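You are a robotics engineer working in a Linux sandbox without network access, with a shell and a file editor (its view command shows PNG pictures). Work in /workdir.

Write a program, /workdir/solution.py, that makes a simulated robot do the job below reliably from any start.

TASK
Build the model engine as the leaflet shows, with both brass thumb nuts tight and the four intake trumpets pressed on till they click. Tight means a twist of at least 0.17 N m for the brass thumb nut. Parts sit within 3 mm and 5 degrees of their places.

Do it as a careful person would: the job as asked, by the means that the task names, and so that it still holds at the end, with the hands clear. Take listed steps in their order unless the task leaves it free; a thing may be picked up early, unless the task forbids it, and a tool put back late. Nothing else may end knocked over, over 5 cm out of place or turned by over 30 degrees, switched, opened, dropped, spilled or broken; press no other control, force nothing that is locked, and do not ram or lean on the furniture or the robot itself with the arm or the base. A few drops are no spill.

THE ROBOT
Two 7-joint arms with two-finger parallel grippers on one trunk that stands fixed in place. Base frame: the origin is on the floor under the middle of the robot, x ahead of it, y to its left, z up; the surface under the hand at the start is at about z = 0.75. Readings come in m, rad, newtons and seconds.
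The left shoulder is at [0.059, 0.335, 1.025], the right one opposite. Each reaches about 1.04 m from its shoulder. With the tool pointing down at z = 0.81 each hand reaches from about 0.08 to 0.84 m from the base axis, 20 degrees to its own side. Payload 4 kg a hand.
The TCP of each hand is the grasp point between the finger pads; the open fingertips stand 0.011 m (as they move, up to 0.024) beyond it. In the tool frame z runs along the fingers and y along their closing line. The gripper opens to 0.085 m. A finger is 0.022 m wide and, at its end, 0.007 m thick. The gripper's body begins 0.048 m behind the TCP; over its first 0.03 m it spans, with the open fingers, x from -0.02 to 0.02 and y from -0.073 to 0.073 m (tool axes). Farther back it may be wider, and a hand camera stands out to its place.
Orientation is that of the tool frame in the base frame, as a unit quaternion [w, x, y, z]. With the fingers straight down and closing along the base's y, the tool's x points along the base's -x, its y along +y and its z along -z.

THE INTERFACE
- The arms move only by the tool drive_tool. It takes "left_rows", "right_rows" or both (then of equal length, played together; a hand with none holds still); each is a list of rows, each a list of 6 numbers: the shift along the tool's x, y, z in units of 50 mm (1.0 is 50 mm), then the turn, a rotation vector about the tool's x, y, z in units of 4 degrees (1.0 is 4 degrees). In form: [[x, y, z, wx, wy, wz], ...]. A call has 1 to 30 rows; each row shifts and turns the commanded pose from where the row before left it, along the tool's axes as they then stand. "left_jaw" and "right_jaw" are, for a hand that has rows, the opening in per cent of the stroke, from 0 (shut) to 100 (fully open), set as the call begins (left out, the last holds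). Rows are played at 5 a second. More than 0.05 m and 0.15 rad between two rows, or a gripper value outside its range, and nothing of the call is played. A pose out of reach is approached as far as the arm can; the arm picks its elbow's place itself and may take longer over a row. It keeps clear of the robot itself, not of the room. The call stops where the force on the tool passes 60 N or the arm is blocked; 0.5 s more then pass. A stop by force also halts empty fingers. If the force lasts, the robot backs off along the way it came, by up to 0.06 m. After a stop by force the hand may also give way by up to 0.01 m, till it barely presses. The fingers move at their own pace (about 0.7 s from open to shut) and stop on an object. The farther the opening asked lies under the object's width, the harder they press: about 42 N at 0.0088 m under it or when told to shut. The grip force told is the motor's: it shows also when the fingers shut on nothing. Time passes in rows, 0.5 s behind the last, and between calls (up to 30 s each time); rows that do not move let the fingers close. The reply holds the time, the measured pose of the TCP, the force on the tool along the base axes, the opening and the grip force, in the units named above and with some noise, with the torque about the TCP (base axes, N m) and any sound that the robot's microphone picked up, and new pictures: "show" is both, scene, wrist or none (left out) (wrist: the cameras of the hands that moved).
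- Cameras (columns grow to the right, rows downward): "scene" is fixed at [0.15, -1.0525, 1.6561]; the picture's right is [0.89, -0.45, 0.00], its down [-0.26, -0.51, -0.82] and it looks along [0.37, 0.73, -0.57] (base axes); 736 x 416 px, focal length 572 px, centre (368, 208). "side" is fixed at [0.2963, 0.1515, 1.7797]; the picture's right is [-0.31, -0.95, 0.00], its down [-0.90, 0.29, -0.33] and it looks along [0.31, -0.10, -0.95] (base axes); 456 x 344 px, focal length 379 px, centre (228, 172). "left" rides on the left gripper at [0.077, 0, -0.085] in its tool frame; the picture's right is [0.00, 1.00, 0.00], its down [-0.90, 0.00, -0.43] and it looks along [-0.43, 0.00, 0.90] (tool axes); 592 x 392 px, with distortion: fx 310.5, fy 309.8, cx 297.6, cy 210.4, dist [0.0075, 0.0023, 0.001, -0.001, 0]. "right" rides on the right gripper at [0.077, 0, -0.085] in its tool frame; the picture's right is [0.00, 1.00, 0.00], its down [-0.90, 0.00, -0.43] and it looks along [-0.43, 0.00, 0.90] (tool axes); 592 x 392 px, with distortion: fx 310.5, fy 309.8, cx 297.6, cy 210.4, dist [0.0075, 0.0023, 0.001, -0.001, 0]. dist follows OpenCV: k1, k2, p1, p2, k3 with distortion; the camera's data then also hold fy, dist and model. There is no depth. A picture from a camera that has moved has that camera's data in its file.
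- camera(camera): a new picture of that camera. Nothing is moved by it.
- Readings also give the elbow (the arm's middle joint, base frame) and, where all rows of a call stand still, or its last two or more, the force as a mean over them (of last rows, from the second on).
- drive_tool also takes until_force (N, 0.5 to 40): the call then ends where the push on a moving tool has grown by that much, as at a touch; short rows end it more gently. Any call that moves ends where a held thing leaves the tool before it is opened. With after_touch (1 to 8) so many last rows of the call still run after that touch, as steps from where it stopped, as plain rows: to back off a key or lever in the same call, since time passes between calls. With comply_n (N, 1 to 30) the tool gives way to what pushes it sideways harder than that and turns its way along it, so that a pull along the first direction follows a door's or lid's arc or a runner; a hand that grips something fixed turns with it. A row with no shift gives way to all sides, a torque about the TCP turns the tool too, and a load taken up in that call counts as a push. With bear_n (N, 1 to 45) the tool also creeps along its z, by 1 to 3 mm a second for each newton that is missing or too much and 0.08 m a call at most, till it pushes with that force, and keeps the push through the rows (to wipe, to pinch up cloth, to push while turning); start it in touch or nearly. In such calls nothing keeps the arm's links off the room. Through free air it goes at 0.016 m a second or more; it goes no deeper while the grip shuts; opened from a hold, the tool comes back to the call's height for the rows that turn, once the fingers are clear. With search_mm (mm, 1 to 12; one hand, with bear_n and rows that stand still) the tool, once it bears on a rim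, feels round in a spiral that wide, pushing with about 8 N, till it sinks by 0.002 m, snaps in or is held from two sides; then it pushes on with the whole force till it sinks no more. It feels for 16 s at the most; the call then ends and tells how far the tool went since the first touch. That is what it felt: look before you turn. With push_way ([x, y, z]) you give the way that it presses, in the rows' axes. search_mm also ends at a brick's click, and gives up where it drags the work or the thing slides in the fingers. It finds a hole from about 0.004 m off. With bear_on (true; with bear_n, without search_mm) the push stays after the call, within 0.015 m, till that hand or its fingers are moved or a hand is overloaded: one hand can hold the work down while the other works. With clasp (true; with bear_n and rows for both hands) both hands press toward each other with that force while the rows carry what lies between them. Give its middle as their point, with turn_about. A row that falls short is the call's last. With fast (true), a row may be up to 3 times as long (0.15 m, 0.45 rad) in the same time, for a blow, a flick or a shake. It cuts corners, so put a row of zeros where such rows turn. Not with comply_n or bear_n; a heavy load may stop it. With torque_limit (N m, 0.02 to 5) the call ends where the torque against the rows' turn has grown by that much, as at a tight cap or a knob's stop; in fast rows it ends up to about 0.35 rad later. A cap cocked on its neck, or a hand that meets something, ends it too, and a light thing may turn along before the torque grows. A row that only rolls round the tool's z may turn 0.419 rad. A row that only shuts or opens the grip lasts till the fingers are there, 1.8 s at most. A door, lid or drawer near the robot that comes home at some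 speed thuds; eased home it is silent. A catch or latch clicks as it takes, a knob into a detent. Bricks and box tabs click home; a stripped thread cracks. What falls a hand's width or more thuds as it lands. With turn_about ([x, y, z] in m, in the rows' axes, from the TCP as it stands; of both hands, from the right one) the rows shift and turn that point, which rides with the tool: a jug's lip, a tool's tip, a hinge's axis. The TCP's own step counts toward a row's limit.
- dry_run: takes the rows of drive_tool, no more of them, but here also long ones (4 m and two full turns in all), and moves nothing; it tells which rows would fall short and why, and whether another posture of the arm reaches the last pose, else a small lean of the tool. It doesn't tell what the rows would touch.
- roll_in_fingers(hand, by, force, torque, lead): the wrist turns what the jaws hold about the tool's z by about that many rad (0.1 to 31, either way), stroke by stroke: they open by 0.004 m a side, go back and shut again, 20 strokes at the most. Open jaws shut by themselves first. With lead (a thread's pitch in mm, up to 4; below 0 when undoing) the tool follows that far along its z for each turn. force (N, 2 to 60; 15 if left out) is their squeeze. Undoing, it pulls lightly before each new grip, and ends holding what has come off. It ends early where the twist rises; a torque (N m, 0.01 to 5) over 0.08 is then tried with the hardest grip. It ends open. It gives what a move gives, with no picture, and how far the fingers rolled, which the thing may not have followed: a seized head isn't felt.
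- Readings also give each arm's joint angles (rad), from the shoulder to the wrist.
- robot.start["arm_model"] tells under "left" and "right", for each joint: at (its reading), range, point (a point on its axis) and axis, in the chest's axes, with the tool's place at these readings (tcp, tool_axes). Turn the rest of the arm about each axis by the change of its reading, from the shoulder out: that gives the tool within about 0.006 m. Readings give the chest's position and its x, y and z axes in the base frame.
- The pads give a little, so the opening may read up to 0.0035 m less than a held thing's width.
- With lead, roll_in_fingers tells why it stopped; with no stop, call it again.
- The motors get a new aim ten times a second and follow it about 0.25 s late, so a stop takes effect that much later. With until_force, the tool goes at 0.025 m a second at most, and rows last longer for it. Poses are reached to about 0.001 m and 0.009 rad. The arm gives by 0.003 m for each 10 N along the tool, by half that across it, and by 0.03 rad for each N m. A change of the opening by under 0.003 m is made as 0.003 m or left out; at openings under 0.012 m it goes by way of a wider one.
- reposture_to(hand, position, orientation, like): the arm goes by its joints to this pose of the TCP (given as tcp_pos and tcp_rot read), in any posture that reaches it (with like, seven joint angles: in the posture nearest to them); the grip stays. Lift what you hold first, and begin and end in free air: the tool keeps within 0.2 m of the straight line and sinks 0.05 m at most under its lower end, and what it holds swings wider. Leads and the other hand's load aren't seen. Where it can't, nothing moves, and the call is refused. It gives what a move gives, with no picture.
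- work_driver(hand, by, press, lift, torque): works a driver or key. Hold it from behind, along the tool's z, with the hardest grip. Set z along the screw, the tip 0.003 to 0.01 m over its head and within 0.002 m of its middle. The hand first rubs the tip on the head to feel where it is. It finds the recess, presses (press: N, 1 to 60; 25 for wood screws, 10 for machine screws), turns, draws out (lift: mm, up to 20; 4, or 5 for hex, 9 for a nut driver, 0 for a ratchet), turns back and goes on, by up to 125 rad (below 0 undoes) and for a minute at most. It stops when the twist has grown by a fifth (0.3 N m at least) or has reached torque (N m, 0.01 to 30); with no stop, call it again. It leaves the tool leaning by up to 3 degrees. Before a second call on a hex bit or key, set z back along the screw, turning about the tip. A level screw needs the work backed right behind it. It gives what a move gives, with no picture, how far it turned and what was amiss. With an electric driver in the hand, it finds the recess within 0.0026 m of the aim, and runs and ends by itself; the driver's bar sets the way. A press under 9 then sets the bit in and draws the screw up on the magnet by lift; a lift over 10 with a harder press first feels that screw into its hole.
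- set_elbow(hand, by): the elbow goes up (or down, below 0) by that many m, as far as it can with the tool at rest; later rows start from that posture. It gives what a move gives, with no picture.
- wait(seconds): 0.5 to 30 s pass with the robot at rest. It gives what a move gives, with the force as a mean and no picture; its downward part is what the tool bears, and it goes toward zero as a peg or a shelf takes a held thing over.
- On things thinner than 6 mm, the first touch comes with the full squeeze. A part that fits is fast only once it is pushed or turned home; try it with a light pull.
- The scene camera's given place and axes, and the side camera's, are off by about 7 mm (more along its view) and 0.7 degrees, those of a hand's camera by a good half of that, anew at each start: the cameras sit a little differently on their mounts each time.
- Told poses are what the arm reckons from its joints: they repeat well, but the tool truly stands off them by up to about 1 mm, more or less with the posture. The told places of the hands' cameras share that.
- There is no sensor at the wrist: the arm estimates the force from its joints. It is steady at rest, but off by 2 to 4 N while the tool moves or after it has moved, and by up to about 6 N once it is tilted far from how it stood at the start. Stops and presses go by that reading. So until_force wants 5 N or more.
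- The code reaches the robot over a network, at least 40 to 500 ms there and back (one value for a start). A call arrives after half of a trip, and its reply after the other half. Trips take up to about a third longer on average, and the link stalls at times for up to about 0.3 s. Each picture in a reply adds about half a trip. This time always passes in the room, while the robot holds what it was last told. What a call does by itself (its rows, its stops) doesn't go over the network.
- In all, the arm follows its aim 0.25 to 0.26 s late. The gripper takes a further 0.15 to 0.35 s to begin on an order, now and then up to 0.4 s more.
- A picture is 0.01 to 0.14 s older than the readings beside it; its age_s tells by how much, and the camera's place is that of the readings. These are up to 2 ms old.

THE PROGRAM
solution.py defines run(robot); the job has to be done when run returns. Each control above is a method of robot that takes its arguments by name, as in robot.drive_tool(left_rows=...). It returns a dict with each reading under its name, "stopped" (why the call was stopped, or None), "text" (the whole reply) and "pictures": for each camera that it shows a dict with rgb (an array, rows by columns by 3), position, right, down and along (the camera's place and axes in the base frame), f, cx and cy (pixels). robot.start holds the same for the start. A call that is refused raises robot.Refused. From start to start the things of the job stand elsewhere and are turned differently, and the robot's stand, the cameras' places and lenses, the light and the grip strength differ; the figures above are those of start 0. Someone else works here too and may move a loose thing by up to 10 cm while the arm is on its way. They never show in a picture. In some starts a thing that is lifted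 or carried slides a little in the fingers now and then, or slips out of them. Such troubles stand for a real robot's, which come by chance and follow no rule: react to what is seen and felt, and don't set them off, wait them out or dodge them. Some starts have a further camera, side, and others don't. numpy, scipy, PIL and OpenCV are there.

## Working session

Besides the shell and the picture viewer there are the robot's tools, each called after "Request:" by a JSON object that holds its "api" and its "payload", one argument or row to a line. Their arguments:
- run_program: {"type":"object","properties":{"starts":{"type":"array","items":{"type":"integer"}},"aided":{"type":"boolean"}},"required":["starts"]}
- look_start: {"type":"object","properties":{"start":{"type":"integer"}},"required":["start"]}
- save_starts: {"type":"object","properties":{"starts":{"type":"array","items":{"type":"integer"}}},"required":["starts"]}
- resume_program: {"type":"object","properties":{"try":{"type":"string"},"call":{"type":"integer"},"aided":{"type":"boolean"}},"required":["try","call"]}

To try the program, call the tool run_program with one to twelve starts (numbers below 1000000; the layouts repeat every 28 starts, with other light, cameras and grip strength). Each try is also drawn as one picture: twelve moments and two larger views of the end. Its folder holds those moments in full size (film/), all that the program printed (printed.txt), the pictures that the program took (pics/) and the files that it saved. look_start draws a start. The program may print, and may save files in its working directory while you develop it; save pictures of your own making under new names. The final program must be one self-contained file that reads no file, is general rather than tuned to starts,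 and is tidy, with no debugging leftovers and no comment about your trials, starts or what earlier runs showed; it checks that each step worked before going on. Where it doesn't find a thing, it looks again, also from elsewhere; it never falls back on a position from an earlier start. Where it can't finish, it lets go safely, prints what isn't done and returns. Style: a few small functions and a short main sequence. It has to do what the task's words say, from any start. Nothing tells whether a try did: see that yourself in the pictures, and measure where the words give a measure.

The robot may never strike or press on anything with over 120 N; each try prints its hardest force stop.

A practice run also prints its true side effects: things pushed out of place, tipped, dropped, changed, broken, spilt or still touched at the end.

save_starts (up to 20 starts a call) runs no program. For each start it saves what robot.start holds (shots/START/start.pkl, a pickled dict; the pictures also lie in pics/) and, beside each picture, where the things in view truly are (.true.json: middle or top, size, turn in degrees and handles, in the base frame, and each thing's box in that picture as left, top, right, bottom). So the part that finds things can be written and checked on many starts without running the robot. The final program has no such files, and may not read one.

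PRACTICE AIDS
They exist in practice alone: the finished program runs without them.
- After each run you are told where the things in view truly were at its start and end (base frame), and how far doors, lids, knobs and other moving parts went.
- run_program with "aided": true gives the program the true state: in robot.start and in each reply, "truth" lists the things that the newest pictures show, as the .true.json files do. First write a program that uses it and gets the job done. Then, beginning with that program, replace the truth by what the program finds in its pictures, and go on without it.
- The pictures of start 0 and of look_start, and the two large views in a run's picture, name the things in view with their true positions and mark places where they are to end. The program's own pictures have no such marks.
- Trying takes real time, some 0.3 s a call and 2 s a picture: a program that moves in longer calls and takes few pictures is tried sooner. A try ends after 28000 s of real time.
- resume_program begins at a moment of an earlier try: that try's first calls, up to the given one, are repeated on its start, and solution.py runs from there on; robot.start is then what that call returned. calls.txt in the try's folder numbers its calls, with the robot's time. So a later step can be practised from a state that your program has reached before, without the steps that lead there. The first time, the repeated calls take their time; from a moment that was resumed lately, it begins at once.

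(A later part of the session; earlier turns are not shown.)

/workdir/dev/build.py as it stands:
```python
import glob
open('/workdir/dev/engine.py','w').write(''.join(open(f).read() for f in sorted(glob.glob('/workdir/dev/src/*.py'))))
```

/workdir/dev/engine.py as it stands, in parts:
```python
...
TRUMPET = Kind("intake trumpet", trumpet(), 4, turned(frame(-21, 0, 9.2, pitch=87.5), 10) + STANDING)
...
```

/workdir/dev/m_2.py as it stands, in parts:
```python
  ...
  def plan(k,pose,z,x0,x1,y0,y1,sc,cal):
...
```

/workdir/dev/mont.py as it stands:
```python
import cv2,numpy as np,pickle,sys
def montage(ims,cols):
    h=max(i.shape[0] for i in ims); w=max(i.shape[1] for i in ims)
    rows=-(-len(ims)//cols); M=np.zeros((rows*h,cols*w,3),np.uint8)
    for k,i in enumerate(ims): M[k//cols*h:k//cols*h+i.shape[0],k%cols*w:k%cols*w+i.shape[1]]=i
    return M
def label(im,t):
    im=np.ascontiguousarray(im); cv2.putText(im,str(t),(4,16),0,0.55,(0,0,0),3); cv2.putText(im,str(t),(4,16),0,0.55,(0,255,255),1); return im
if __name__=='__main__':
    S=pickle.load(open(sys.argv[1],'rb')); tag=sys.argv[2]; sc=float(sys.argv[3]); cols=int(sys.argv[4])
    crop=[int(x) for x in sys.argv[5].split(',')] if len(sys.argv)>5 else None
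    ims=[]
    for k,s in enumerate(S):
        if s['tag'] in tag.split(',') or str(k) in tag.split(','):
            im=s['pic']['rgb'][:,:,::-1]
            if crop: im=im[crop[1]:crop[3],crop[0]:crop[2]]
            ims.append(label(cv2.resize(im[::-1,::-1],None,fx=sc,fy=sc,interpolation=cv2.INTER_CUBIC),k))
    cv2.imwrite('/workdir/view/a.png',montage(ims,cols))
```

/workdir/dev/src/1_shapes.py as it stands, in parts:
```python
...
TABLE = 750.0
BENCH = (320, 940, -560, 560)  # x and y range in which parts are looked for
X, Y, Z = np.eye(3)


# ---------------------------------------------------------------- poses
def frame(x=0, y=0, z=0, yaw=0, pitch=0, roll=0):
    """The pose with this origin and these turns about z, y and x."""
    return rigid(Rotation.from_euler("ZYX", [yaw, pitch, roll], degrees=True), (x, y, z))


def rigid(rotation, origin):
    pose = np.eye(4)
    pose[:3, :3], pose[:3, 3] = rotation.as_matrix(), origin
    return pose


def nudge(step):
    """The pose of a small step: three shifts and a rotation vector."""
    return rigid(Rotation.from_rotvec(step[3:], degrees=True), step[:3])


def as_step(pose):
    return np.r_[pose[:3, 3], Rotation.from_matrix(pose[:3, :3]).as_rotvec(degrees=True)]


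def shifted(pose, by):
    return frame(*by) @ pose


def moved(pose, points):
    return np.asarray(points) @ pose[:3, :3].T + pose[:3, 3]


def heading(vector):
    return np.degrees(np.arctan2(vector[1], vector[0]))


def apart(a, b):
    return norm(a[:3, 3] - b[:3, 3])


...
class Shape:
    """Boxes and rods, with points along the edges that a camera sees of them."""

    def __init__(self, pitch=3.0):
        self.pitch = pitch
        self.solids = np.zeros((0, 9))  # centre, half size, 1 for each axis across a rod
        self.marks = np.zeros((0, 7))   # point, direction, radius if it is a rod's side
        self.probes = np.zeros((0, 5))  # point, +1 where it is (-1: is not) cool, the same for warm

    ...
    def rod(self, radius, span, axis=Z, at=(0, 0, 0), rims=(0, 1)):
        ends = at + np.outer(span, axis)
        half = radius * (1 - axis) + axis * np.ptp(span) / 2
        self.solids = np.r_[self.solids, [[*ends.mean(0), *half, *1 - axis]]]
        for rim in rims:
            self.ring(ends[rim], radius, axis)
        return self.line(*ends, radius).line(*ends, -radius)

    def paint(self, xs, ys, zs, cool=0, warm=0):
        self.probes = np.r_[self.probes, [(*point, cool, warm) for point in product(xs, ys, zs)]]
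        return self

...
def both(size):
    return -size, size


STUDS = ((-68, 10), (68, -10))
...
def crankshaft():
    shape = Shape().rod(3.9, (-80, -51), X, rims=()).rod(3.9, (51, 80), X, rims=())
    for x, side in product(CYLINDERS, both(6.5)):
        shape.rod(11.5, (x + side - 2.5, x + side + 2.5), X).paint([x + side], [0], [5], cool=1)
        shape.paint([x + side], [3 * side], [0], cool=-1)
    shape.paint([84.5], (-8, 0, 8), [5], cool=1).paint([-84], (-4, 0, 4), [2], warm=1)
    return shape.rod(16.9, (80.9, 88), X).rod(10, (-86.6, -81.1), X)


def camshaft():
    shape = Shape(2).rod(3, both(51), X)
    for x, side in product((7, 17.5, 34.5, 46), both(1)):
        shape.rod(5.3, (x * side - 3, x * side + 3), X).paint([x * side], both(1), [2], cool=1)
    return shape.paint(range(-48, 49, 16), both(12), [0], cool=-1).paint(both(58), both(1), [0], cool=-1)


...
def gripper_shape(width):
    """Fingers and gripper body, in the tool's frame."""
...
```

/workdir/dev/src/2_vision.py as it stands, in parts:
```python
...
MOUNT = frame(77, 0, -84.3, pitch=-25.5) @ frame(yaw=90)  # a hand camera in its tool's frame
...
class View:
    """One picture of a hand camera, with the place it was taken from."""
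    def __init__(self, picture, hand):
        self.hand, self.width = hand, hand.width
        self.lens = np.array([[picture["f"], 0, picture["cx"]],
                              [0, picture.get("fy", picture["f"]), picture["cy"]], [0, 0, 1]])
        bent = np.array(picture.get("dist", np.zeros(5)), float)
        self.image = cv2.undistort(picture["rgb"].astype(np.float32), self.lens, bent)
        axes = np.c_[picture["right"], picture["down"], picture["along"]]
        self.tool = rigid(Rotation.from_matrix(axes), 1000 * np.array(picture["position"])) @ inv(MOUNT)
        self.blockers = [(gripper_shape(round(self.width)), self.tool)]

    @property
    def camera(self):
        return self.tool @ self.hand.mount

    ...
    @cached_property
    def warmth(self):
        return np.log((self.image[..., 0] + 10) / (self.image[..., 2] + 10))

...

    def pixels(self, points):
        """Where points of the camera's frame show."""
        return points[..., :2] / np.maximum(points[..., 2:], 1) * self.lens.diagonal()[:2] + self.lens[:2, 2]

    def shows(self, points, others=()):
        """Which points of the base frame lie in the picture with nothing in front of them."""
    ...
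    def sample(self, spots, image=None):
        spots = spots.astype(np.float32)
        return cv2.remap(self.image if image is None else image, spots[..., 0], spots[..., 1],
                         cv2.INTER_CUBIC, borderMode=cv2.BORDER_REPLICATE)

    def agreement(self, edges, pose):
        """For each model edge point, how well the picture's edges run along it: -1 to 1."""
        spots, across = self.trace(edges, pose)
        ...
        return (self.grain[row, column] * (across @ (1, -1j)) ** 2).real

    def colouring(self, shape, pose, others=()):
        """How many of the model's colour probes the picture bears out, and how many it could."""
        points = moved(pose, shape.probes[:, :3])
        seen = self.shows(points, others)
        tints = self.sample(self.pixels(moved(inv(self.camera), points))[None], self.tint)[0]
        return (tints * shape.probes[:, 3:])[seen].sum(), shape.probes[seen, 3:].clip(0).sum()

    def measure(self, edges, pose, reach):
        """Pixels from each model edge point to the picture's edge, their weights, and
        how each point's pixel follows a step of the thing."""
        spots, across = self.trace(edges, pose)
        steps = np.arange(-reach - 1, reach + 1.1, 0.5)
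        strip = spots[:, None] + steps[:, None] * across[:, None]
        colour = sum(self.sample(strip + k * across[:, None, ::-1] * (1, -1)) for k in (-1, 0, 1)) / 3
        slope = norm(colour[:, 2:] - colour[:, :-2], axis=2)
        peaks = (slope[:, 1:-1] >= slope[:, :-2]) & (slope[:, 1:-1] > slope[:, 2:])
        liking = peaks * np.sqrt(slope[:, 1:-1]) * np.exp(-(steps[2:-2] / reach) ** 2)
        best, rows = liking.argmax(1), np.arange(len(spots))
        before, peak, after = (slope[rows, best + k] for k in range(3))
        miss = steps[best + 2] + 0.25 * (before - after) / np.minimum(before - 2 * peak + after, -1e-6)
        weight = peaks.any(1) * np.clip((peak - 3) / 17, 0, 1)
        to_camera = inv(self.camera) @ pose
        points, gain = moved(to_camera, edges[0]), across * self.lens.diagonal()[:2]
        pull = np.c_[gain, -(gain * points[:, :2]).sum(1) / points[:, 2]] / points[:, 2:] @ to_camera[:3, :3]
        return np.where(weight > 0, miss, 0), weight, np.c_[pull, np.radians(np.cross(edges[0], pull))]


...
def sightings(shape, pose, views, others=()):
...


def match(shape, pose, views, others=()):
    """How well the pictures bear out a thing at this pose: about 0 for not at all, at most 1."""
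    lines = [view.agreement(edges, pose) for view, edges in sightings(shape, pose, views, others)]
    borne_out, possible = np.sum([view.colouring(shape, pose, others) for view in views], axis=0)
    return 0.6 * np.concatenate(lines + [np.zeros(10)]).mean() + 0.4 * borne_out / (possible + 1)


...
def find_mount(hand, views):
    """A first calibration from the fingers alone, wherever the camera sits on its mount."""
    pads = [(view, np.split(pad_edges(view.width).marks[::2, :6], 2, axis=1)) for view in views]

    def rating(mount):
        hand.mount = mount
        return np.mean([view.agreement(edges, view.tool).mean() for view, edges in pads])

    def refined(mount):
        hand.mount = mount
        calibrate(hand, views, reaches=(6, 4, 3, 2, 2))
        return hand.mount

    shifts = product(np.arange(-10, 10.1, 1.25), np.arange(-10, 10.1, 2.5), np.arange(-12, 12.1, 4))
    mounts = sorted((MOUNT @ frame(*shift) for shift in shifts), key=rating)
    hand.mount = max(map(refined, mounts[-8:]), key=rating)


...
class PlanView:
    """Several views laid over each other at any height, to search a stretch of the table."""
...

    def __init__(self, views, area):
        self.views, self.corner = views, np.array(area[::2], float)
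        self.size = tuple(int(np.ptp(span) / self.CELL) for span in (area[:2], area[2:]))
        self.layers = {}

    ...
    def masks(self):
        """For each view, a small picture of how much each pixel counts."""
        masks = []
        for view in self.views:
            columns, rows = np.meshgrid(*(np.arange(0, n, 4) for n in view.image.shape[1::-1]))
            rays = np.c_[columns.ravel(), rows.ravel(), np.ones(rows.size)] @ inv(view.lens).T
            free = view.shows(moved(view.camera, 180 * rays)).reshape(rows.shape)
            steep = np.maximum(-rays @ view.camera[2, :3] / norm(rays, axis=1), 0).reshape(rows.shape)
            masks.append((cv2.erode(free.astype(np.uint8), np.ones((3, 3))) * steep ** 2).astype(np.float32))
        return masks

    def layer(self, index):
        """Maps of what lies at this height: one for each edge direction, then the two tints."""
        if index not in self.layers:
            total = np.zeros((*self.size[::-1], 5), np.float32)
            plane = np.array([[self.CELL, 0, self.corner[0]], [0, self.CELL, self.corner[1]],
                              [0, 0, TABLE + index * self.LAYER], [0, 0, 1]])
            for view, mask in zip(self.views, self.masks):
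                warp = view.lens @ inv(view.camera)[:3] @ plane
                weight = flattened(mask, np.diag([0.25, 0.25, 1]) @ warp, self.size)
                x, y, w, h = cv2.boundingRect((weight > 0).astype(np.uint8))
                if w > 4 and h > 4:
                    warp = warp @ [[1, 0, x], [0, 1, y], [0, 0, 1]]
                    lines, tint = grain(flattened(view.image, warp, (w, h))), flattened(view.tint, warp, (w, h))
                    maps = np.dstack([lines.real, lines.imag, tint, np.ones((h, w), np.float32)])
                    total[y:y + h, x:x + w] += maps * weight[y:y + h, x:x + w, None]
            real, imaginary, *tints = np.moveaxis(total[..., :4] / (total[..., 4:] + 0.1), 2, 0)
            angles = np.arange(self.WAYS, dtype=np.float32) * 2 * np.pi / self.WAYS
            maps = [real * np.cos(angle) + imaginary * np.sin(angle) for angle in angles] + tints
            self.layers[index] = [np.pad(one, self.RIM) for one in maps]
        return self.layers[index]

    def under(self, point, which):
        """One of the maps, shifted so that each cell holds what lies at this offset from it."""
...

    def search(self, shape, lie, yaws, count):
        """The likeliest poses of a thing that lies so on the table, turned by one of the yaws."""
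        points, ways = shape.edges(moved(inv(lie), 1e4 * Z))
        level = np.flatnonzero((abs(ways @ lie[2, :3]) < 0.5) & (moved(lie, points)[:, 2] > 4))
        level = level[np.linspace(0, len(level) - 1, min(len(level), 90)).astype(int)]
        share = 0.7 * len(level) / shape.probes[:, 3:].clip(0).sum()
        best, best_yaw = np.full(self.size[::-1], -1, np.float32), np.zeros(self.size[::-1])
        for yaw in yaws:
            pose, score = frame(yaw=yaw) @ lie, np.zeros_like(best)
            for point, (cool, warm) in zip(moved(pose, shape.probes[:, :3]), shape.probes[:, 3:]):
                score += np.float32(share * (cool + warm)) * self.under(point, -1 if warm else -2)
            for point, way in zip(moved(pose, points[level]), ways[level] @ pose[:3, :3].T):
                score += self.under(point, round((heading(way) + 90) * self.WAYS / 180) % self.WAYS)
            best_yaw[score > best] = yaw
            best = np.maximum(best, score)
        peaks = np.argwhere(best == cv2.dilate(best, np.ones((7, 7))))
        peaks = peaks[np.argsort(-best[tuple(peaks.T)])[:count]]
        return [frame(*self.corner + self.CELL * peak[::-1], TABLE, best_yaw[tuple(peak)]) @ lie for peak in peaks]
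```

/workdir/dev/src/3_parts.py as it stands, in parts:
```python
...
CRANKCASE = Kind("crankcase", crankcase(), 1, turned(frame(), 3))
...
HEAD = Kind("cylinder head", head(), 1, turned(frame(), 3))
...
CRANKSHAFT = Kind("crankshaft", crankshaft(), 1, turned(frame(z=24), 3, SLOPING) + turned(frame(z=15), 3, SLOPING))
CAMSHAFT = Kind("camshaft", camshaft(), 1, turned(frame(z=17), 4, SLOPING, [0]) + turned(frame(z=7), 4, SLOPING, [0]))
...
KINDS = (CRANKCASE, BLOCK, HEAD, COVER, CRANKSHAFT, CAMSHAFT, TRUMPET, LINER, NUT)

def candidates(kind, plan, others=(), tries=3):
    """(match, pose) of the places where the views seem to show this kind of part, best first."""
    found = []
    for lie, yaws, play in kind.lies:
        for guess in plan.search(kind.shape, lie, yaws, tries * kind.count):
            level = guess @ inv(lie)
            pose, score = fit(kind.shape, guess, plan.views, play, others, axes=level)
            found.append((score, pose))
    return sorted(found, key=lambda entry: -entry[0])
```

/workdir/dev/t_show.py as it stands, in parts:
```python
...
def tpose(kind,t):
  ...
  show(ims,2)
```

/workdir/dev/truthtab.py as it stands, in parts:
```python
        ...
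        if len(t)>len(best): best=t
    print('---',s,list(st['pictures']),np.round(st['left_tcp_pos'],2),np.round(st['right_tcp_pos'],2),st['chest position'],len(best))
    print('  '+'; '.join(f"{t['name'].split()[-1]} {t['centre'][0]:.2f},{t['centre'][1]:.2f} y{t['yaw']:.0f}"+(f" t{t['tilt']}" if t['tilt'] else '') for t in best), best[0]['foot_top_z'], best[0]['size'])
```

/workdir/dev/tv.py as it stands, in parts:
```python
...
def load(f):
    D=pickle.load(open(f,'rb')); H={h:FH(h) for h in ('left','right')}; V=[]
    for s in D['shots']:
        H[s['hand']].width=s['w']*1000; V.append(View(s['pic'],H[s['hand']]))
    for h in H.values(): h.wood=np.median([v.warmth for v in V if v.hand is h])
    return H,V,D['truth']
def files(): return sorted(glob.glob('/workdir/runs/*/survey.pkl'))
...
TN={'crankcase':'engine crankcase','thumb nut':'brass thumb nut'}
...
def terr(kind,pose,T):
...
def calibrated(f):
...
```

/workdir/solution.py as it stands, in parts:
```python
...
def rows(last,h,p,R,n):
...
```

```bash
cd /workdir/dev; cat > ed.py <<'E'
class Ed:
    def __init__(s,f): s.f=f if '/' in f else '/workdir/dev/src/'+f; s.s=open(s.f).read()
    def rep(s,a,b,n=1):
        assert s.s.count(a)==n or (n==0 and a in s.s),(s.s.count(a),a)
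        s.s=s.s.replace(a,b); return s
    def between(s,a,b,new):
        i=s.s.index(a); j=s.s.index(b,i+1) if b else len(s.s)
        s.s=s.s[:i]+new+s.s[j:]; return s
    def save(s): open(s.f,'w').write(s.s)
E
python - <<'E'
from ed import Ed
e=Ed('1_shapes.py')
e.rep("# point, +1 where it is (-1: is not) cool, the same for warm","# point, which tint (0 cool, 1 warm), whether it is there")
e.rep("""    def __init__(self, pitch=3.0):
        self.pitch = pitch
""","""    def __init__(self, pitch=3.0, sheen=0.0):
        self.pitch = pitch
        self.sheen = sheen              # how much of its edges the glints on it drown
""")
e.rep("cool=0, warm=0):","colour):").rep("(*point, cool, warm)","(*point, *colour)")
e.rep("cool=1","COOL",0).rep("cool=-1","NOT_COOL",0).rep("warm=1","WARM",0)
e.rep("X, Y, Z = np.eye(3)\n","X, Y, Z = np.eye(3)\nCOOL, NOT_COOL, WARM, NOT_WARM = (0, 1), (0, 0), (1, 1), (1, 0)  # tints, next to the table's\n")
e.rep("shape.paint(both(7), both(7), [28], COOL)","shape.paint(both(7), both(7), [28], NOT_WARM).paint(both(16), both(16), [5], NOT_COOL)")
e.rep("shape = Shape(2).rod(3, both(51), X)","shape = Shape(2, sheen=0.6).rod(3, both(51), X)")
e.rep("shape = Shape().rod(3.9","shape = Shape(sheen=0.4).rod(3.9")
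e.rep("both(12), [0], NOT_COOL)","both(10), [0], NOT_COOL)")
e.save()
e=Ed('2_vision.py')
e.between("    def colouring","    def measure",'''    def miscolour(self, shape, pose, others=()):
        """For each of the model's colour probes in sight, how wrong the picture's tint is: 0 to 1."""
        points, (which, wanted) = moved(pose, shape.probes[:, :3]), shape.probes[:, 3:].T
        tints = self.sample(self.pixels(moved(inv(self.camera), points))[None], self.tint)[0]
        return abs(np.where(which, tints[:, 1], tints[:, 0]) - wanted)[self.shows(points, others)]

''')
e.between("def match","def fit",'''def rating(shape, agreement, miscolour):
    return (agreement + shape.sheen) * np.clip(1.2 - 2.5 * miscolour, 0, 1)


def match(shape, pose, views, others=()):
    """How well the pictures bear out a thing at this pose: about 0 for not at all, near 1 at best."""
    lines = [view.agreement(edges, pose) for view, edges in sightings(shape, pose, views, others)]
    wrong = [view.miscolour(shape, pose, others) for view in views]
    return rating(shape, np.concatenate(lines + [np.zeros(10)]).mean(), np.concatenate(wrong + [[1]]).mean())


''')
e.rep("    def rating(mount)","    def likeness(mount)").rep("key=rating","key=likeness",2)
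e.rep("""    def __init__(self, views, area):
        self.views, self.corner = views,""","""    def __init__(self, views, area, others=()):
        self.views, self.others, self.corner = views, others,""")
e.rep("""            free = view.shows(moved(view.camera, 180 * rays)).reshape(rows.shape)
            steep = np.maximum(-rays @ view.camera[2, :3] / norm(rays, axis=1), 0).reshape(rows.shape)
""","""            fall = np.maximum(-rays @ view.camera[2, :3], 0.01)
            on_table = moved(view.camera, rays * ((view.camera[2, 3] - TABLE) / fall)[:, None])
            free = view.shows(on_table, self.others).reshape(rows.shape)
            steep = (fall / norm(rays, axis=1)).reshape(rows.shape)
""")
e.between("        share = 0.7","            best_yaw[score",'''        best, best_yaw = np.zeros(self.size[::-1], np.float32), np.zeros(self.size[::-1])
        for yaw in yaws:
            pose, lines, wrong = frame(yaw=yaw) @ lie, np.zeros_like(best), np.zeros_like(best)
            for point, way in zip(moved(pose, points[level]), ways[level] @ pose[:3, :3].T):
                lines += self.under(point, round((heading(way) + 90) * self.WAYS / 180) % self.WAYS)
            for point, (which, wanted) in zip(moved(pose, shape.probes[:, :3]), shape.probes[:, 3:]):
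                wrong += abs(self.under(point, self.WAYS + int(which)) - int(wanted))
            score = rating(shape, lines / len(level), wrong / len(shape.probes))
''')
e.rep("peaks = np.argwhere(best == cv2.dilate(best, np.ones((7, 7))))","peaks = np.argwhere((best > 0) & (best == cv2.dilate(best, np.ones((7, 7)))))")
e.save()
e=Ed('3_parts.py')
e.rep("def candidates(kind, plan, others=(), tries=3)","def candidates(kind, plan, tries=3)").rep("play, others, axes","play, plan.others, axes").save()
E
cat > t_find.py <<'E'
from tv import *
for f in [files()[int(i)] for i in sys.argv[1:]]:
    H,V,T=calibrated(f); oth=[]
    for kind in KINDS:
        t=time.time()
        if kind in(CRANKCASE,HEAD,CRANKSHAFT,CAMSHAFT): plan=PlanView(V,BENCH,list(oth))
        C=candidates(kind,plan); t=time.time()-t
        good={};bad=[];flip=[]
        for s,p in C:
            d,a,tt=terr(kind,p,T)
            if norm(d)<6 and abs(a)<10: good.setdefault(id(tt),round(s,2))
            elif norm(d)<6: flip.append('%.2f'%s)
            else: bad.append('%.2f(%d,%d|%d,%d)'%(s,p[0,3],p[1,3],norm(d),a))
        if kind.count==1 and C: oth.append((kind.shape,C[0][1]))
        print('%-10s %s %.1fs'%(kind.name[-10:],f.split('start')[1][:2],t),' '.join('%.2f'%g for g in good.values()),'MISS'*(kind.count-len(good)),'| flip',*flip[:4],'| bad',*bad[:1])
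E
cat > two.sh <<'E'
python -c "import tv"; export OMP_NUM_THREADS=1 OPENBLAS_NUM_THREADS=1
python $1 0 1 2 3 4 5 6 > /tmp/a.txt & sleep 2; python $1 7 8 9 10 11 12 > /tmp/b.txt; wait; cat /tmp/a.txt /tmp/b.txt
E
time bash two.sh t_find.py | sort -s -k1,1
```

```text
cam cover  0/ 0.7s 0.18  | flip | bad 0.08(712,171|38,2)
cam cover  1/ 0.7s 0.57  | flip | bad 0.29(684,311|13,0)
cam cover  13 0.6s 0.53  | flip | bad 0.21(802,244|27,0)
cam cover  15 0.7s 0.45  | flip | bad 0.03(717,181|48,0)
cam cover  17 0.6s 0.37  | flip | bad 0.04(785,317|28,-2)
cam cover  2/ 0.6s 0.38  | flip | bad 0.20(676,237|6,0)
cam cover  20 0.6s 0.38  | flip | bad 0.28(754,215|6,0)
cam cover  23 0.7s 0.41  | flip | bad 0.06(720,245|34,0)
cam cover  25 0.7s 0.22  | flip | bad 0.06(696,125|35,0)
cam cover  26 0.6s 0.13  | flip | bad 0.00(681,180|27,0)
cam cover  27 0.6s 0.32  | flip | bad 0.02(745,275|28,0)
cam cover  3/ 0.7s 0.45  | flip | bad 0.11(761,305|12,1)
cam cover  8/ 0.7s 0.35  | flip | bad 0.28(696,194|6,0)
camshaft   0/ 2.9s 0.58  | flip | bad 0.50(748,-393|10,2)
camshaft   1/ 2.9s 0.51  | flip | bad 0.33(579,537|358,-67)
camshaft   13 3.1s 0.51  | flip | bad 0.43(573,348|463,6)
camshaft   15 3.0s  MISS | flip | bad 0.44(579,448|255,8)
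camshaft   17 3.1s 0.59  | flip | bad 0.44(631,451|394,-5)
camshaft   2/ 3.1s 0.63  | flip | bad 0.43(573,447|453,14)
camshaft   20 3.0s 0.63  | flip | bad 0.43(573,348|469,8)
camshaft   23 2.9s  MISS | flip | bad 0.51(575,498|467,10)
camshaft   25 3.0s 0.48  | flip | bad 0.43(573,348|538,8)
camshaft   26 3.1s 0.71  | flip | bad 0.42(573,348|451,22)
camshaft   27 3.0s 0.53  | flip | bad 0.42(580,449|494,-6)
camshaft   3/ 2.9s 0.59  | flip | bad 0.47(574,498|427,24)
camshaft   8/ 3.0s  MISS | flip | bad 0.46(513,-513|446,11)
crankcase  0/ 2.2s 0.66  | flip | bad 0.20(578,-102|29,-1)
crankcase  1/ 2.2s 0.63  | flip | bad 0.19(583,119|11,9)
crankcase  13 2.2s 0.44  | flip | bad 0.18(633,-124|36,0)
crankcase  15 2.1s 0.37  | flip | bad 0.25(491,38|14,169)
crankcase  17 2.1s 0.78  | flip | bad 0.27(644,36|11,0)
crankcase  2/ 2.1s 0.84  | flip | bad 0.19(499,-5|30,-179)
crankcase  20 2.2s 0.54  | flip | bad 0.25(508,-115|26,179)
crankcase  23 2.3s 0.80  | flip | bad 0.32(460,161|21,0)
crankcase  25 2.1s 0.53  | flip | bad 0.20(625,-66|27,0)
crankcase  26 2.1s 0.72  | flip | bad 0.21(506,-124|28,179)
crankcase  27 2.1s 0.77  | flip | bad 0.24(562,14|10,-1)
crankcase  3/ 2.1s 0.68  | flip | bad 0.21(631,70|36,179)
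crankcase  8/ 2.1s 0.67  | flip | bad 0.20(405,172|28,-1)
crankshaft 0/ 5.5s 0.38  | flip | bad 0.32(747,-78|9,0)
crankshaft 1/ 5.4s 0.40  | flip | bad 0.32(749,109|9,1)
crankshaft 13 5.5s 0.28  | flip 0.00 | bad 0.21(578,420|506,0)
crankshaft 15 5.3s 0.35  | flip | bad 0.27(541,-441|456,7)
crankshaft 17 5.5s 0.46  | flip 0.12 | bad 0.31(792,18|8,-1)
crankshaft 2/ 5.5s 0.41  | flip | bad 0.25(727,4|9,2)
crankshaft 20 5.3s 0.35  | flip | bad 0.23(715,-82|10,0)
crankshaft 23 5.5s 0.43  | flip | bad 0.27(544,-372|406,-165)
crankshaft 25 5.4s 0.31  | flip | bad 0.18(573,309|513,179)
crankshaft 26 5.4s 0.37  | flip | bad 0.22(726,-98|9,-1)
crankshaft 27 5.3s 0.50  | flip | bad 0.32(539,-441|508,-7)
crankshaft 3/ 5.5s 0.40  | flip | bad 0.28(575,465|531,-179)
crankshaft 8/ 5.7s 0.41  | flip | bad 0.23(539,-425|463,-8)
inder head 0/ 2.9s 0.32  | flip | bad 0.17(614,-296|8,0)
inder head 1/ 2.9s 0.28  | flip | bad 0.07(545,-484|385,-9)
inder head 13 2.9s 0.19  | flip | bad 0.09(633,-404|6,0)
inder head 15 2.9s 0.27  | flip 0.05 | bad 0.06(736,463|672,-60)
inder head 17 2.9s 0.31  | flip 0.07 | bad 0.08(547,-204|22,-179)
inder head 2/ 2.8s 0.31  | flip 0.10 | bad 0.11(573,-230|24,179)
inder head 20 2.7s 0.21  | flip 0.03 | bad 0.15(472,-306|9,0)
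inder head 23 2.8s 0.30  | flip | bad 0.18(504,-234|6,0)
inder head 25 2.9s 0.30  | flip | bad 0.21(531,-301|6,0)
inder head 26 2.7s  MISS | flip | bad 0.22(477,-302|6,0)
inder head 27 2.8s 0.40  | flip 0.10 | bad 0.12(915,-134|316,-19)
inder head 3/ 2.9s 0.26  | flip | bad 0.12(573,-186|7,0)
inder head 8/ 3.0s 0.33  | flip 0.07 | bad 0.10(614,-205|26,0)
ke trumpet 0/ 1.9s 0.68 0.60 0.58 0.49  | flip 0.47 0.42 0.41 0.39 | bad 0.32(517,392|382,23)
ke trumpet 1/ 2.2s 0.52 0.45 0.37 MISS | flip 0.49 0.41 0.39 0.33 | bad 0.21(543,-247|200,64)
ke trumpet 13 1.8s 0.51 0.42 0.28 0.16  | flip 0.43 0.31 0.25 0.21 | bad 0.27(514,402|424,121)
ke trumpet 15 2.0s 0.56 0.31 0.24 0.04  | flip 0.43 0.22 0.20 0.13 | bad 0.27(543,-350|100,-2)
ke trumpet 17 2.0s 0.36 0.33 0.27 0.17  | flip 0.32 0.27 0.23 0.23 | bad 0.28(591,-350|155,73)
ke trumpet 2/ 2.1s 0.63 0.59 0.56 0.36  | flip 0.50 0.47 0.43 0.29 | bad 0.26(541,-350|170,-159)
ke trumpet 20 1.9s 0.56 0.48 0.33 0.30  | flip 0.47 0.27 0.24 0.22 | bad 0.30(516,391|684,-168)
ke trumpet 23 2.2s 0.63 0.55 0.53 MISS | flip 0.49 0.42 0.35 0.28 | bad 0.24(544,-297|163,-129)
ke trumpet 25 1.7s 0.62 0.57 0.57 0.26  | flip 0.55 0.44 0.39 0.27 | bad 0.29(517,391|431,-167)
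ke trumpet 26 1.9s 0.61 0.49 0.42 0.24  | flip 0.47 0.44 0.30 0.23 | bad 0.29(517,391|619,27)
ke trumpet 27 2.0s 0.58 0.34 0.24 0.14  | flip 0.45 0.30 0.25 0.09 | bad 0.25(577,-348|224,-97)
ke trumpet 3/ 1.9s 0.67 0.39 0.35 0.19  | flip 0.28 0.25 0.15 | bad 0.28(526,552|449,-149)
ke trumpet 8/ 2.0s 0.61 0.61 0.51 0.31  | flip 0.52 0.46 0.46 0.25 | bad 0.25(546,-349|68,-173)
nder block 0/ 0.9s 0.80  | flip | bad 0.39(423,148|27,0)
nder liner 0/ 0.6s 0.65 0.63 0.57 0.55  | flip | bad 0.17(806,-177|304,0)
nder block 1/ 0.9s 0.77  | flip | bad 0.22(599,118|275,-68)
nder liner 1/ 0.6s 0.65 0.56 0.52 0.47  | flip | bad 0.26(662,-383|525,0)
nder block 13 0.8s 0.70  | flip | bad 0.27(553,114|24,0)
nder liner 13 0.6s 0.55 0.55 0.53 0.48  | flip | bad 0.20(580,462|337,0)
nder block 15 0.8s 0.75  | flip | bad 0.26(398,224|29,0)
nder liner 15 0.6s 0.65 0.57 0.53 0.52  | flip | bad 0.24(546,-414|335,0)
nder block 17 0.8s 0.78  | flip | bad 0.36(660,38|253,21)
nder liner 17 0.6s 0.61 0.58 0.56 0.55  | flip | bad 0.31(712,-478|566,0)
nder block 2/ 0.8s 0.71  | flip | bad 0.27(605,320|27,0)
nder liner 2/ 0.6s 0.64 0.61 0.59 0.58  | flip | bad 0.24(667,-479|638,0)
nder block 20 0.8s 0.73  | flip | bad 0.43(455,138|27,0)
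nder liner 20 0.6s 0.66 0.66 0.61 0.58  | flip | bad 0.17(581,462|349,0)
nder block 23 0.9s 0.78  | flip | bad 0.23(482,156|123,-6)
nder liner 23 0.6s 0.68 0.65 0.60 0.56  | flip | bad 0.27(661,-431|462,0)
nder block 25 0.8s 0.81  | flip | bad 0.42(463,126|28,0)
nder liner 25 0.5s 0.63 0.61 0.56 0.50  | flip | bad 0.14(547,-514|291,0)
nder block 26 0.8s 0.72  | flip | bad 0.31(596,202|28,0)
nder liner 26 0.6s 0.61 0.60 0.59 0.57  | flip | bad 0.18(581,463|317,0)
nder block 27 0.8s 0.68  | flip | bad 0.35(542,185|27,0)
nder liner 27 0.6s 0.61 0.59 0.57 0.57  | flip | bad 0.25(666,-479|562,0)
nder block 3/ 0.9s 0.65  | flip | bad 0.29(590,282|28,0)
nder liner 3/ 0.6s 0.56 0.56 0.55 0.54  | flip | bad 0.21(661,-430|363,0)
nder block 8/ 0.9s 0.71  | flip | bad 0.30(441,154|206,9)
nder liner 8/ 0.6s 0.54 0.49 0.49 0.46  | flip | bad 0.27(667,-478|487,0)
thumb nut  0/ 0.2s 0.81 0.63  | flip | bad 0.27(518,373|589,0)
thumb nut  1/ 0.2s 0.69 0.63  | flip | bad 0.25(725,-188|138,0)
thumb nut  13 0.2s 0.73 0.68  | flip | bad 0.29(553,-459|217,0)
thumb nut  15 0.2s 0.62 0.30  | flip | bad 0.32(516,467|546,0)
thumb nut  17 0.2s 0.70 0.54  | flip | bad 0.34(564,469|680,0)
thumb nut  2/ 0.2s 0.66 0.40  | flip | bad 0.36(517,468|620,0)
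thumb nut  20 0.2s 0.68 0.67  | flip | bad 0.30(517,372|652,0)
thumb nut  23 0.2s 0.77 0.75  | flip | bad 0.30(520,541|668,0)
thumb nut  25 0.2s 0.62 0.21  | flip | bad 0.28(517,372|793,0)
thumb nut  26 0.2s 0.63 0.18  | flip | bad 0.33(516,371|750,0)
thumb nut  27 0.2s 0.44 0.36  | flip | bad 0.37(515,467|612,0)
thumb nut  3/ 0.2s 0.74 0.45  | flip | bad 0.36(517,516|609,0)
thumb nut  8/ 0.2s 0.76 0.55  | flip | bad 0.35(519,468|556,0)
real	2m4.715s
user	3m50.041s
sys	0m0.894s
```

```bash
cd /workdir/dev; cat > t_col.py <<'E'
from t_show import *
import collections
S=collections.defaultdict(list); poses={}
for f in files():
    H,V,T=calibrated(f); P=[]
    for kind in KINDS:
        for t in T:
            if t['name']!=TN.get(kind.name,kind.name): continue
            g=tpose(kind,t); best=None
            for pit in ((-t['tilt'],t['tilt']) if 'shaft' in kind.name else (0,)):
                p,s=fit(kind.shape,g@frame(pitch=pit),V,kind.lies[0][2],axes=frame(yaw=heading(g[:3,0])),reaches=(3,2,2))
                if best is None or s>best[0]: best=s,p
            P.append((kind.name,best[1]))
    poses[f]=P
    K={k.name:k for k in KINDS}
    for v in V:
        L=np.log(v.image+10); v.c=np.dstack([L[...,0]-L[...,1],L[...,1]-L[...,2]])
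    for h in H.values(): h.c=np.median(np.vstack([v.c.reshape(-1,2) for v in V if v.hand is h]),0)
    for n,p in P:
        sh=K[n].shape; pr=sh.probes[(sh.probes[:,4]==1)&(sh.probes[:,3]==sh.probes[0,3])] if n!='cylinder liner' else sh.probes[:4]
        pts=moved(p,pr[:,:3]); vals=[]
        for v in V:
            ok=v.shows(pts,[(K[m].shape,q) for m,q in P[:4] if q is not p])
            if ok.any(): vals.append(v.sample(v.pixels(moved(inv(v.camera),pts[ok]))[None],v.c)[0]-v.hand.c)
        vals=np.vstack(vals); S[n].append(np.r_[np.median(vals,0),np.percentile(vals.sum(1),[15,50,85])])
    S['wood'].append(np.r_[H['left'].c,np.percentile(np.vstack([v.c.reshape(-1,2)-v.hand.c for v in V]).sum(1),[30,50,90])])
pickle.dump(poses,open('poses.pkl','wb'))
for n,a in S.items(): a=np.array(a); print('%-15s'%n,'min',a.min(0),'med',np.median(a,0),'max',a.max(0))
E
python t_col.py
```

```text
crankcase       min [-0.16 -0.28 -0.47 -0.43 -0.41] med [-0.14 -0.27 -0.44 -0.4  -0.38] max [-0.1  -0.2  -0.4  -0.3  -0.24]
cylinder block  min [-0.51 -0.56 -1.1  -1.07 -0.98] med [-0.46 -0.54 -1.05 -1.   -0.9 ] max [-0.45 -0.53 -1.02 -0.98 -0.74]
cylinder head   min [-0.16 -0.27 -0.46 -0.43 -0.37] med [-0.15 -0.26 -0.42 -0.41 -0.32] max [-0.13 -0.23 -0.38 -0.36 -0.25]
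cam cover       min [ 0.6  -0.19  0.04  0.41  0.65] med [ 0.77 -0.15  0.19  0.61  0.78] max [ 0.85 -0.12  0.27  0.72  0.88]
crankshaft      min [-0.12 -0.23 -0.39 -0.34 -0.25] med [-0.09 -0.2  -0.35 -0.29 -0.17] max [-0.02 -0.09 -0.3  -0.08  0.11]
camshaft        min [-0.14 -0.24 -0.51 -0.35 -0.32] med [-0.1  -0.2  -0.37 -0.3  -0.23] max [ 0.03  0.03 -0.25  0.07  0.17]
intake trumpet  min [ 0.23  0.11 -0.29  0.34  1.2 ] med [0.49 0.64 0.59 1.14 1.38] max [0.6  0.84 1.19 1.41 1.7 ]
cylinder liner  min [-0.12 -0.21 -0.52 -0.34 -0.31] med [-0.1  -0.18 -0.34 -0.28 -0.24] max [-0.04 -0.13 -0.24 -0.17 -0.07]
thumb nut       min [ 0.07  0.65 -0.32  0.76  0.89] med [0.13 0.78 0.66 0.92 1.01] max [0.16 0.84 0.89 0.99 1.15]
wood            min [ 0.12  0.27 -0.23  0.    0.11] med [ 0.19  0.32 -0.17  0.    0.13] max [ 0.23  0.38 -0.14  0.01  0.16]
```

```bash
cd /workdir/dev; python - <<'E'
from ed import Ed
e=Ed('1_shapes.py')
e.rep("# point, which tint (0 cool, 1 warm), whether it is there","# point, which tint, whether it is there")
e.between("COOL, NOT_COOL","\n","GREY, NOT_GREY, RED, GOLD = (0, 1), (0, 0), (1, 1), (2, 1)  # tints, and whether they are there")
e.rep("[28], NOT_WARM)","[28], GREY)").rep("NOT_COOL","NOT_GREY",0).rep("COOL","GREY",0).rep("[18], WARM","[18], RED").rep("WARM","GOLD",0)
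e.save()
e=Ed('2_vision.py')
e.between("    def warmth","    def pixels",'''    def hue(self):
        shade = np.log(self.image + 10)
        return cv2.transform(shade, np.array([[-1.0, 0, 1], [1, -1, 0], [0, 1, -1]]))

    @cached_property
    def tint(self):
        """How much greyer, redder and more golden than the wooden table each pixel is: 0 to 1."""
        return np.clip((self.hue - self.hand.wood - 0.1) / 0.22, 0, 1).astype(np.float32)

''')
e.rep("abs(np.where(which, tints[:, 1], tints[:, 0]) - wanted)","abs(which.astype(int).choose(tints.T) - wanted)")
e.rep("np.clip(1.2 - 2.5 * miscolour, 0, 1)","np.clip(1.3 - 1.3 * miscolour / shape.probes[:, 4].mean(), 0, 1)")
e.rep("self.size[::-1], 5)","self.size[::-1], 6)").rep("total[..., :4] / (total[..., 4:]","total[..., :5] / (total[..., 5:]").rep("then the two tints","then the tints")
e.save()
Ed('./tv.py').rep("np.median([v.warmth for v in V if v.hand is h])","np.median([v.hue[::4,::4] for v in V if v.hand is h],axis=(0,1,2))").save()
E
cat > t_find.py <<'E'
from tv import *
for f in [files()[int(i)] for i in sys.argv[1:]]:
    H,V,T=calibrated(f); oth=[]
    for kind in KINDS:
        if kind in(CRANKCASE,HEAD,CRANKSHAFT,CAMSHAFT): plan=PlanView(V,BENCH,list(oth))
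        C=candidates(kind,plan)
        good={};bad=[]
        for s,p in C:
            d,a,tt=terr(kind,p,T)
            if norm(d)<6 and (abs(a)<10 or kind is TRUMPET): good.setdefault(id(tt),round(s,2))
            else: bad.append((s,norm(d)))
        if kind.count==1 and C: oth.append((kind.shape,C[0][1]))
        w=min(good.values()) if len(good)==kind.count else -1; b=(bad+[(0,0)])[0]
        print(kind.name.replace(' ','_'),'%d/%d%s'%(100*w,100*b[0],'n' if b[1]<40 else ''))
E
cat > tab.py <<'E'
import sys,collections
D=collections.defaultdict(list)
for l in sys.stdin: k,*v=l.split(); D[k].append(' '.join(v))
for k,v in D.items(): print('%-15s'%k,*v)
E
time bash two.sh t_find.py | python tab.py
```

```text
crankcase       73/36n 78/28n 74/27n 73/31n 78/34n 84/25n 79/34n 82/25n 74/25n 78/25n 77/36n 78/36n 79/38n
cylinder_block  80/52n 77/50n 70/43n 75/44n 78/44n 71/48n 73/51n 78/46n 81/55n 72/47n 68/42n 65/41n 71/37n
cylinder_head   53/24n 45/24n 46/24n 45/22n 37/18n 41/19n 47/22n 50/20n 51/24n 49/26n 44/19n 44/19 42/22n
cam_cover       72/47n 74/51n 75/50n 69/39n 56/34n 68/42n 68/44n 76/44n 79/53n 76/50n 64/38n 67/40n 77/46n
crankshaft      75/55n 75/58n 69/47n 74/37n 75/58n 82/50n 73/48n 76/47n 67/36 72/43n 76/57n 72/48n 76/45n
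camshaft        74/58n 63/53 74/54n 71/49 71/65n 85/55 79/47 83/50 72/52n 83/59n 69/59 76/62n 75/63n
intake_trumpet  49/19 41/19n 24/18n 28/27 36/15 43/30 46/17 39/22n 49/19n 46/18 35/9n 46/15n 44/23
cylinder_liner  55/17 28/23 34/19 28/26 50/33 52/24 56/14 46/30 28/13 56/16 47/27 41/21 30/27
thumb_nut       67/23 63/28 73/27 62/12 54/20 73/24 67/29 75/23 47/21 44/19 51/25 74/17 73/23
real	3m26.263s
user	6m18.220s
sys	0m1.167s
```

```bash
cd /workdir/dev; python - <<'E'
from ed import Ed
Ed('1_shapes.py').rep(".paint(both(16), both(16), [5], NOT_GREY)","").save()
from tv import *
import json
for s in range(28):
    fs=glob.glob(f'/workdir/shots/{s}/pics/*scene*.true.json') or glob.glob(f'/workdir/shots/{s}/**/*.true.json',recursive=True)
    T=json.load(open(fs[0])); T=T if isinstance(T,list) else T.get('things',T)
    c=[t for t in T if 'crankcase' in t['name']][0]; P=frame(c['centre'][0]*1000,c['centre'][1]*1000,750,c['yaw'])
    D=pickle.load(open(f'/workdir/shots/{s}/start.pkl','rb')); ch=D['chest position'] if 'chest position' in D else None
    d=[min(norm(moved(P,(x,y,180+309))-(59,330*k,1025)) for k in(1,-1)) for x,y in STUDS+((0,0),(-42,-29),(42,-29))]
    print(s,P[:2,3],c['yaw'],np.round(d),ch)
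print(D.keys())
E
```

```text
0 [ 608. -101.] -86.0 [664. 606. 632. 621. 595.] [-0.0001, 0.0, 1.0247]
1 [595. 120.] -90.0 [603. 632. 614. 575. 605.] [-0.0, 0.0001, 1.0249]
2 [474.  11.] -124.0 [575. 516. 565. 538. 534.] [-0.0001, 0.0001, 1.0247]
3 [595.  70.] -90.0 [617. 656. 633. 592. 628.] [0.0001, 0.0, 1.025]
4 [595.  20.] -90.0 [634. 634. 655. 612. 631.] [-0.0001, 0.0, 1.0248]
5 [ 603. -124.] -83.0 [647. 599. 620. 605. 585.] [-0.0, -0.0001, 1.0247]
6 [595.  20.] -90.0 [634. 634. 655. 612. 631.] [0.0001, 0.0, 1.0248]
7 [595. 120.] -90.0 [603. 632. 614. 575. 605.] [0.0001, -0.0002, 1.0248]
8 [434. 175.] -82.0 [441. 486. 459. 419. 458.] [-0.0001, -0.0, 1.0249]
9 [595.  70.] -90.0 [617. 656. 633. 592. 628.] [0.0, 0.0001, 1.0248]
10 [614.  29.] -88.0 [645. 656. 667. 623. 651.] [-0.0, 0.0, 1.0247]
11 [595. 120.] -90.0 [603. 632. 614. 575. 605.] [-0.0001, 0.0, 1.0248]
12 [595.  20.] -90.0 [634. 634. 655. 612. 631.] [0.0, 0.0, 1.0246]
13 [ 597. -123.] 89.0 [585. 650. 615. 627. 656.] [-0.0, -0.0001, 1.0249]
14 [595.  20.] -90.0 [634. 634. 655. 612. 631.] [0.0001, 0.0002, 1.0249]
15 [492.  24.] 1.0 [517. 629. 572. 552. 615.] [0.0, -0.0001, 1.0249]
16 [601.  37.] -94.0 [638. 643. 652. 612. 643.] [0.0, 0.0, 1.0247]
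17 [656.  37.] -85.0 [676. 697. 699. 655. 691.] [0.0001, 0.0001, 1.025]
18 [606.   5.] -83.0 [642. 644. 671. 626. 635.] [-0.0, -0.0001, 1.0249]
19 [595.  20.] -90.0 [634. 634. 655. 612. 631.] [0.0001, -0.0001, 1.0251]
20 [ 510. -142.] 4.0 [479. 591. 533. 489. 563.] [0.0001, 0.0001, 1.0247]
21 [616. -68.] -87.0 [687. 622. 652. 643. 612.] [0.0, 0.0, 1.0251]
22 [600. -70.] -88.0 [674. 606. 637. 630. 597.] [-0.0, 0.0, 1.0247]
23 [482. 158.] 170.0 [567. 443. 504. 537. 462.] [0.0, 0.0001, 1.0248]
24 [595.  51.] -90.0 [623. 648. 641. 599. 637.] [0.0001, -0.0001, 1.0248]
25 [598. -68.] 93.0 [606. 672. 636. 648. 678.] [0.0001, -0.0001, 1.0246]
26 [520. -99.] 151.0 [589. 534. 558. 603. 561.] [0.0, -0.0001, 1.0248]
27 [573.  14.] -94.0 [622. 610. 640. 598. 609.] [0.0001, 0.0001, 1.0248]
dict_keys(['stopped', 'text', 't', 'left_tcp_pos', 'left_tcp_rot', 'left_wrist_force', 'left_ft_torque', 'left_gripper_width', 'left_gripper_force', 'left_joint angles', 'left_elbow', 'right_tcp_pos', 'right_tcp_rot', 'right_wrist_force', 'right_ft_torque', 'right_gripper_width', 'right_gripper_force', 'right_joint angles', 'right_elbow', 'chest position', 'chest axes', 'pictures', 'arm_model'])
```

```bash
cd /workdir/dev; cat > src/4_hands.py <<'E'


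# ---------------------------------------------------------------- moving

DOWN = frame(pitch=180)  # fingers down, camera on the robot's side
CRUISE = TABLE + 235     # the TCP's height on the way, clear of the studs with any part in hand
WRIST = 309              # from the TCP back to the wrist's middle


class Trouble(Exception):
    """A step did not go as it should."""


def upward(tool):
    """The way nearest to straight up in which the fingers slide off what they straddle."""
    way = Z - tool[:3, 1] * tool[2, 1]
    return way / norm(way)


class Hand:
    """One arm with its gripper and camera."""

    def __init__(self, robot, name):
        self.robot, self.name, self.side = robot, name, 1 if name == "right" else -1
        self.shoulder = np.array([59, -330 * self.side, 1025])
        self.rest = frame(330, -450 * self.side, 1030, -25 * self.side) @ DOWN
        self.mount, self.wood = MOUNT, np.zeros(3)
        self.skew = np.eye(4)            # the camera's reckoning of the tool against the arm's
        self.part = self.held = None     # what it holds, and its pose in the tool's frame
        self.note(robot.start)
        self.aim = self.pose

    def note(self, reply):
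        """Takes in a reply's readings, and returns its picture if there is one."""
        read = {key[len(self.name) + 1:]: value for key, value in reply.items() if key.startswith(self.name)}
        told = rigid(Rotation.from_quat(np.roll(read["tcp_rot"], -1)), 1000 * np.array(read["tcp_pos"]))
        self.width, self.force = 1000 * read["gripper_width"], np.array(read["wrist_force"])
        self.roll = np.degrees(read["joint angles"][6]) - 160
        picture = (reply.get("pictures") or {}).get(self.name)
        view = picture and View(picture, self)
        if view:
            self.skew = inv(told) @ view.tool
        self.pose = told @ self.skew
        return view

    def bearing(self, pose):
        return heading(pose[:3, 3] - self.shoulder)

    def posture(self, pose, near=-165):
        """Place, lean and roll of the tool; the roll counts as the wrist's last joint does."""
        lean = Rotation.align_vectors([pose[:3, 2]], [-Z])[0]
        roll = self.side * (heading(lean.inv().apply(-pose[:3, 0])) - self.bearing(pose))
        return np.r_[pose[:3, 3], lean.as_rotvec(degrees=True)[:2], (roll - near + 180) % 360 + near - 180]

    def route(self, *stops, pace=(40, 7)):
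        """Poses at most a pace apart (mm, degrees) from the present aim through the stops."""
        ends = [self.aim, *stops]
        postures = [self.posture(self.aim, self.roll), *map(self.posture, stops)]
        for posture, end in zip(postures, ends):
            posture[5] = self.bearing(end) + self.side * posture[5]
        poses = []
        for a, b in zip(postures, postures[1:]):
            count = int(max(norm((b - a)[:3]) / pace[0], norm((b - a)[3:]) / pace[1])) + 1
            for x, y, z, *lean, yaw in np.linspace(a, b, count + 1)[1:]:
                poses.append(nudge([x, y, z, *lean, 0]) @ frame(yaw=yaw) @ DOWN)
        return poses

    def rows(self, poses):
        steps = [as_step(inv(a) @ b) for a, b in zip([self.aim, *poses], poses)]
        return {self.name + "_rows": (np.array(steps) / [50, 50, 50, 4, 4, 4]).tolist()}

    def order(self, poses, opening=None):
        """The arguments of a drive through the poses."""
        order, self.aim = self.rows(poses), poses[-1]
        if opening is not None:
            order[self.name + "_jaw"] = float(np.clip(opening / 0.853, 0, 100))
        return order

    def drive(self, poses, opening=None, **options):
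        """Plays the poses; returns why that was stopped, if it was."""
        for first in range(0, len(poses), 30):
            self.reply = self.robot.drive_tool(**self.order(poses[first:first + 30], opening), **options)
            self.view = self.note(self.reply)
            if self.reply["stopped"] or options.keys() & {"bear_n", "comply_n"}:
                self.aim = self.pose
            if self.reply["stopped"]:
                return self.reply["stopped"]

    def go(self, *stops, opening=None):
        """Moves through free air."""
        if apart(self.aim, self.pose) > 2:
            self.aim = self.pose
        stopped = self.drive(self.route(*stops), opening)
        if stopped or apart(self.aim, self.pose) > 8:
            self.aim = self.pose
            raise Trouble(f"the {self.name} hand did not get where it was sent ({stopped})")

    def line(self, by, pace=40):
        """Poses that shift the aim straight by so much."""
        count = int(norm(by) / pace) + 1
        return [shifted(self.aim, np.multiply(by, (k + 1) / count)) for k in range(count)]

    def high(self, pose):
        """The pose lifted to cruising height, and drawn in as far as reach and leaflets ask."""
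        pose = shifted(pose, (min(0, 730 - pose[0, 3]), 0, max(0, CRUISE - pose[2, 3])))
        out = moved(pose, -WRIST * Z) - self.shoulder
        spare = min(1, np.sqrt(max(710 ** 2 - out[2] ** 2, 0)) / norm(out[:2]))
        return shifted(pose, (spare - 1) * out * (1, 1, 0))

    def travel(self, pose, opening=None):
        self.go(self.high(self.pose), self.high(pose), pose, opening=opening)

    def park(self):
        if apart(self.pose, self.rest) > 20:
            self.travel(self.rest)

    def settle(self, pose, within=0.3, tries=6):
        """Corrects small misses, which the joints' friction leaves, until the tool is at the pose."""
        for _ in range(tries):
            miss = inv(self.pose) @ pose
            shift, turn = np.split(as_step(miss), 2)
            if max(norm((pose[:3, :3] @ shift)[:2]), norm(shift) / 3, norm(turn)) < within:
                break
            count = int(max(norm(shift) / 40, norm(turn) / 7)) + 1
            self.drive([self.aim @ nudge(as_step(miss) * (k + 1) / count) for k in range(count)])

    def jaws(self, opening):
        self.drive([self.aim], opening)

    def look(self):
        self.drive([self.aim], show="wrist")
        return self.view

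    def strain(self, pose):
        """How hard a pose is for the arm: 0 if easy, infinite if out of its range."""
        out = moved(pose, -WRIST * Z) - self.shoulder
        roll = self.posture(pose)[5]
        if not (280 < norm(out) < 728 and -330 < roll < 3 and pose[2, 2] < -0.45):
            return np.inf
        inward = max(0, -pose[:2, 2] @ out[:2] / norm(out[:2]))
        return max(0, norm(out) - 660) / 15 + norm(out) / 400 + 4 * inward + 2 * (1 + pose[2, 2])

    def can_follow(self, *stops):
        poses = self.route(*stops, pace=(500, 60))
        return len(poses) <= 30 and "fall short" not in str(self.robot.dry_run(**self.rows(poses)))
E
python - <<'E'
from ed import Ed
e=Ed('2_vision.py')
e.rep("        self.blockers = [(gripper_shape(round(self.width)), self.tool)]\n","""        self.blockers = [(gripper_shape(round(self.width)), self.tool)]
""").save()
E
grep -n "dry_run" -r /workdir/runs/00[3-5]*/calls.txt | head -3; grep -n -i "fall short\|in reach" -r /workdir/runs/*/printed.txt | cut -c1-420 | awk 'NR%25==1' | head -8
```

```text
/workdir/runs/005_start0/calls.txt:19:19 12.5 s dry_run
/workdir/runs/005_start0/calls.txt:20:20 12.7 s dry_run
/workdir/runs/005_start0/printed.txt:13:{'stopped': None, 'text': 'right hand would fall short: row 1, 2, 3 (row 1: joint 4 at its end (1 is at the shoulder); short by 0.179 m and 0.0 rad; no clear posture reaches the last pose from here)', 'right hand would fall short': 'row 1, 2, 3 (row 1: joint 4 at its end (1 is at the shoulder); short by 0.179 m and 0.0 rad; no clear posture reaches the last pose from here)', 'p
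```

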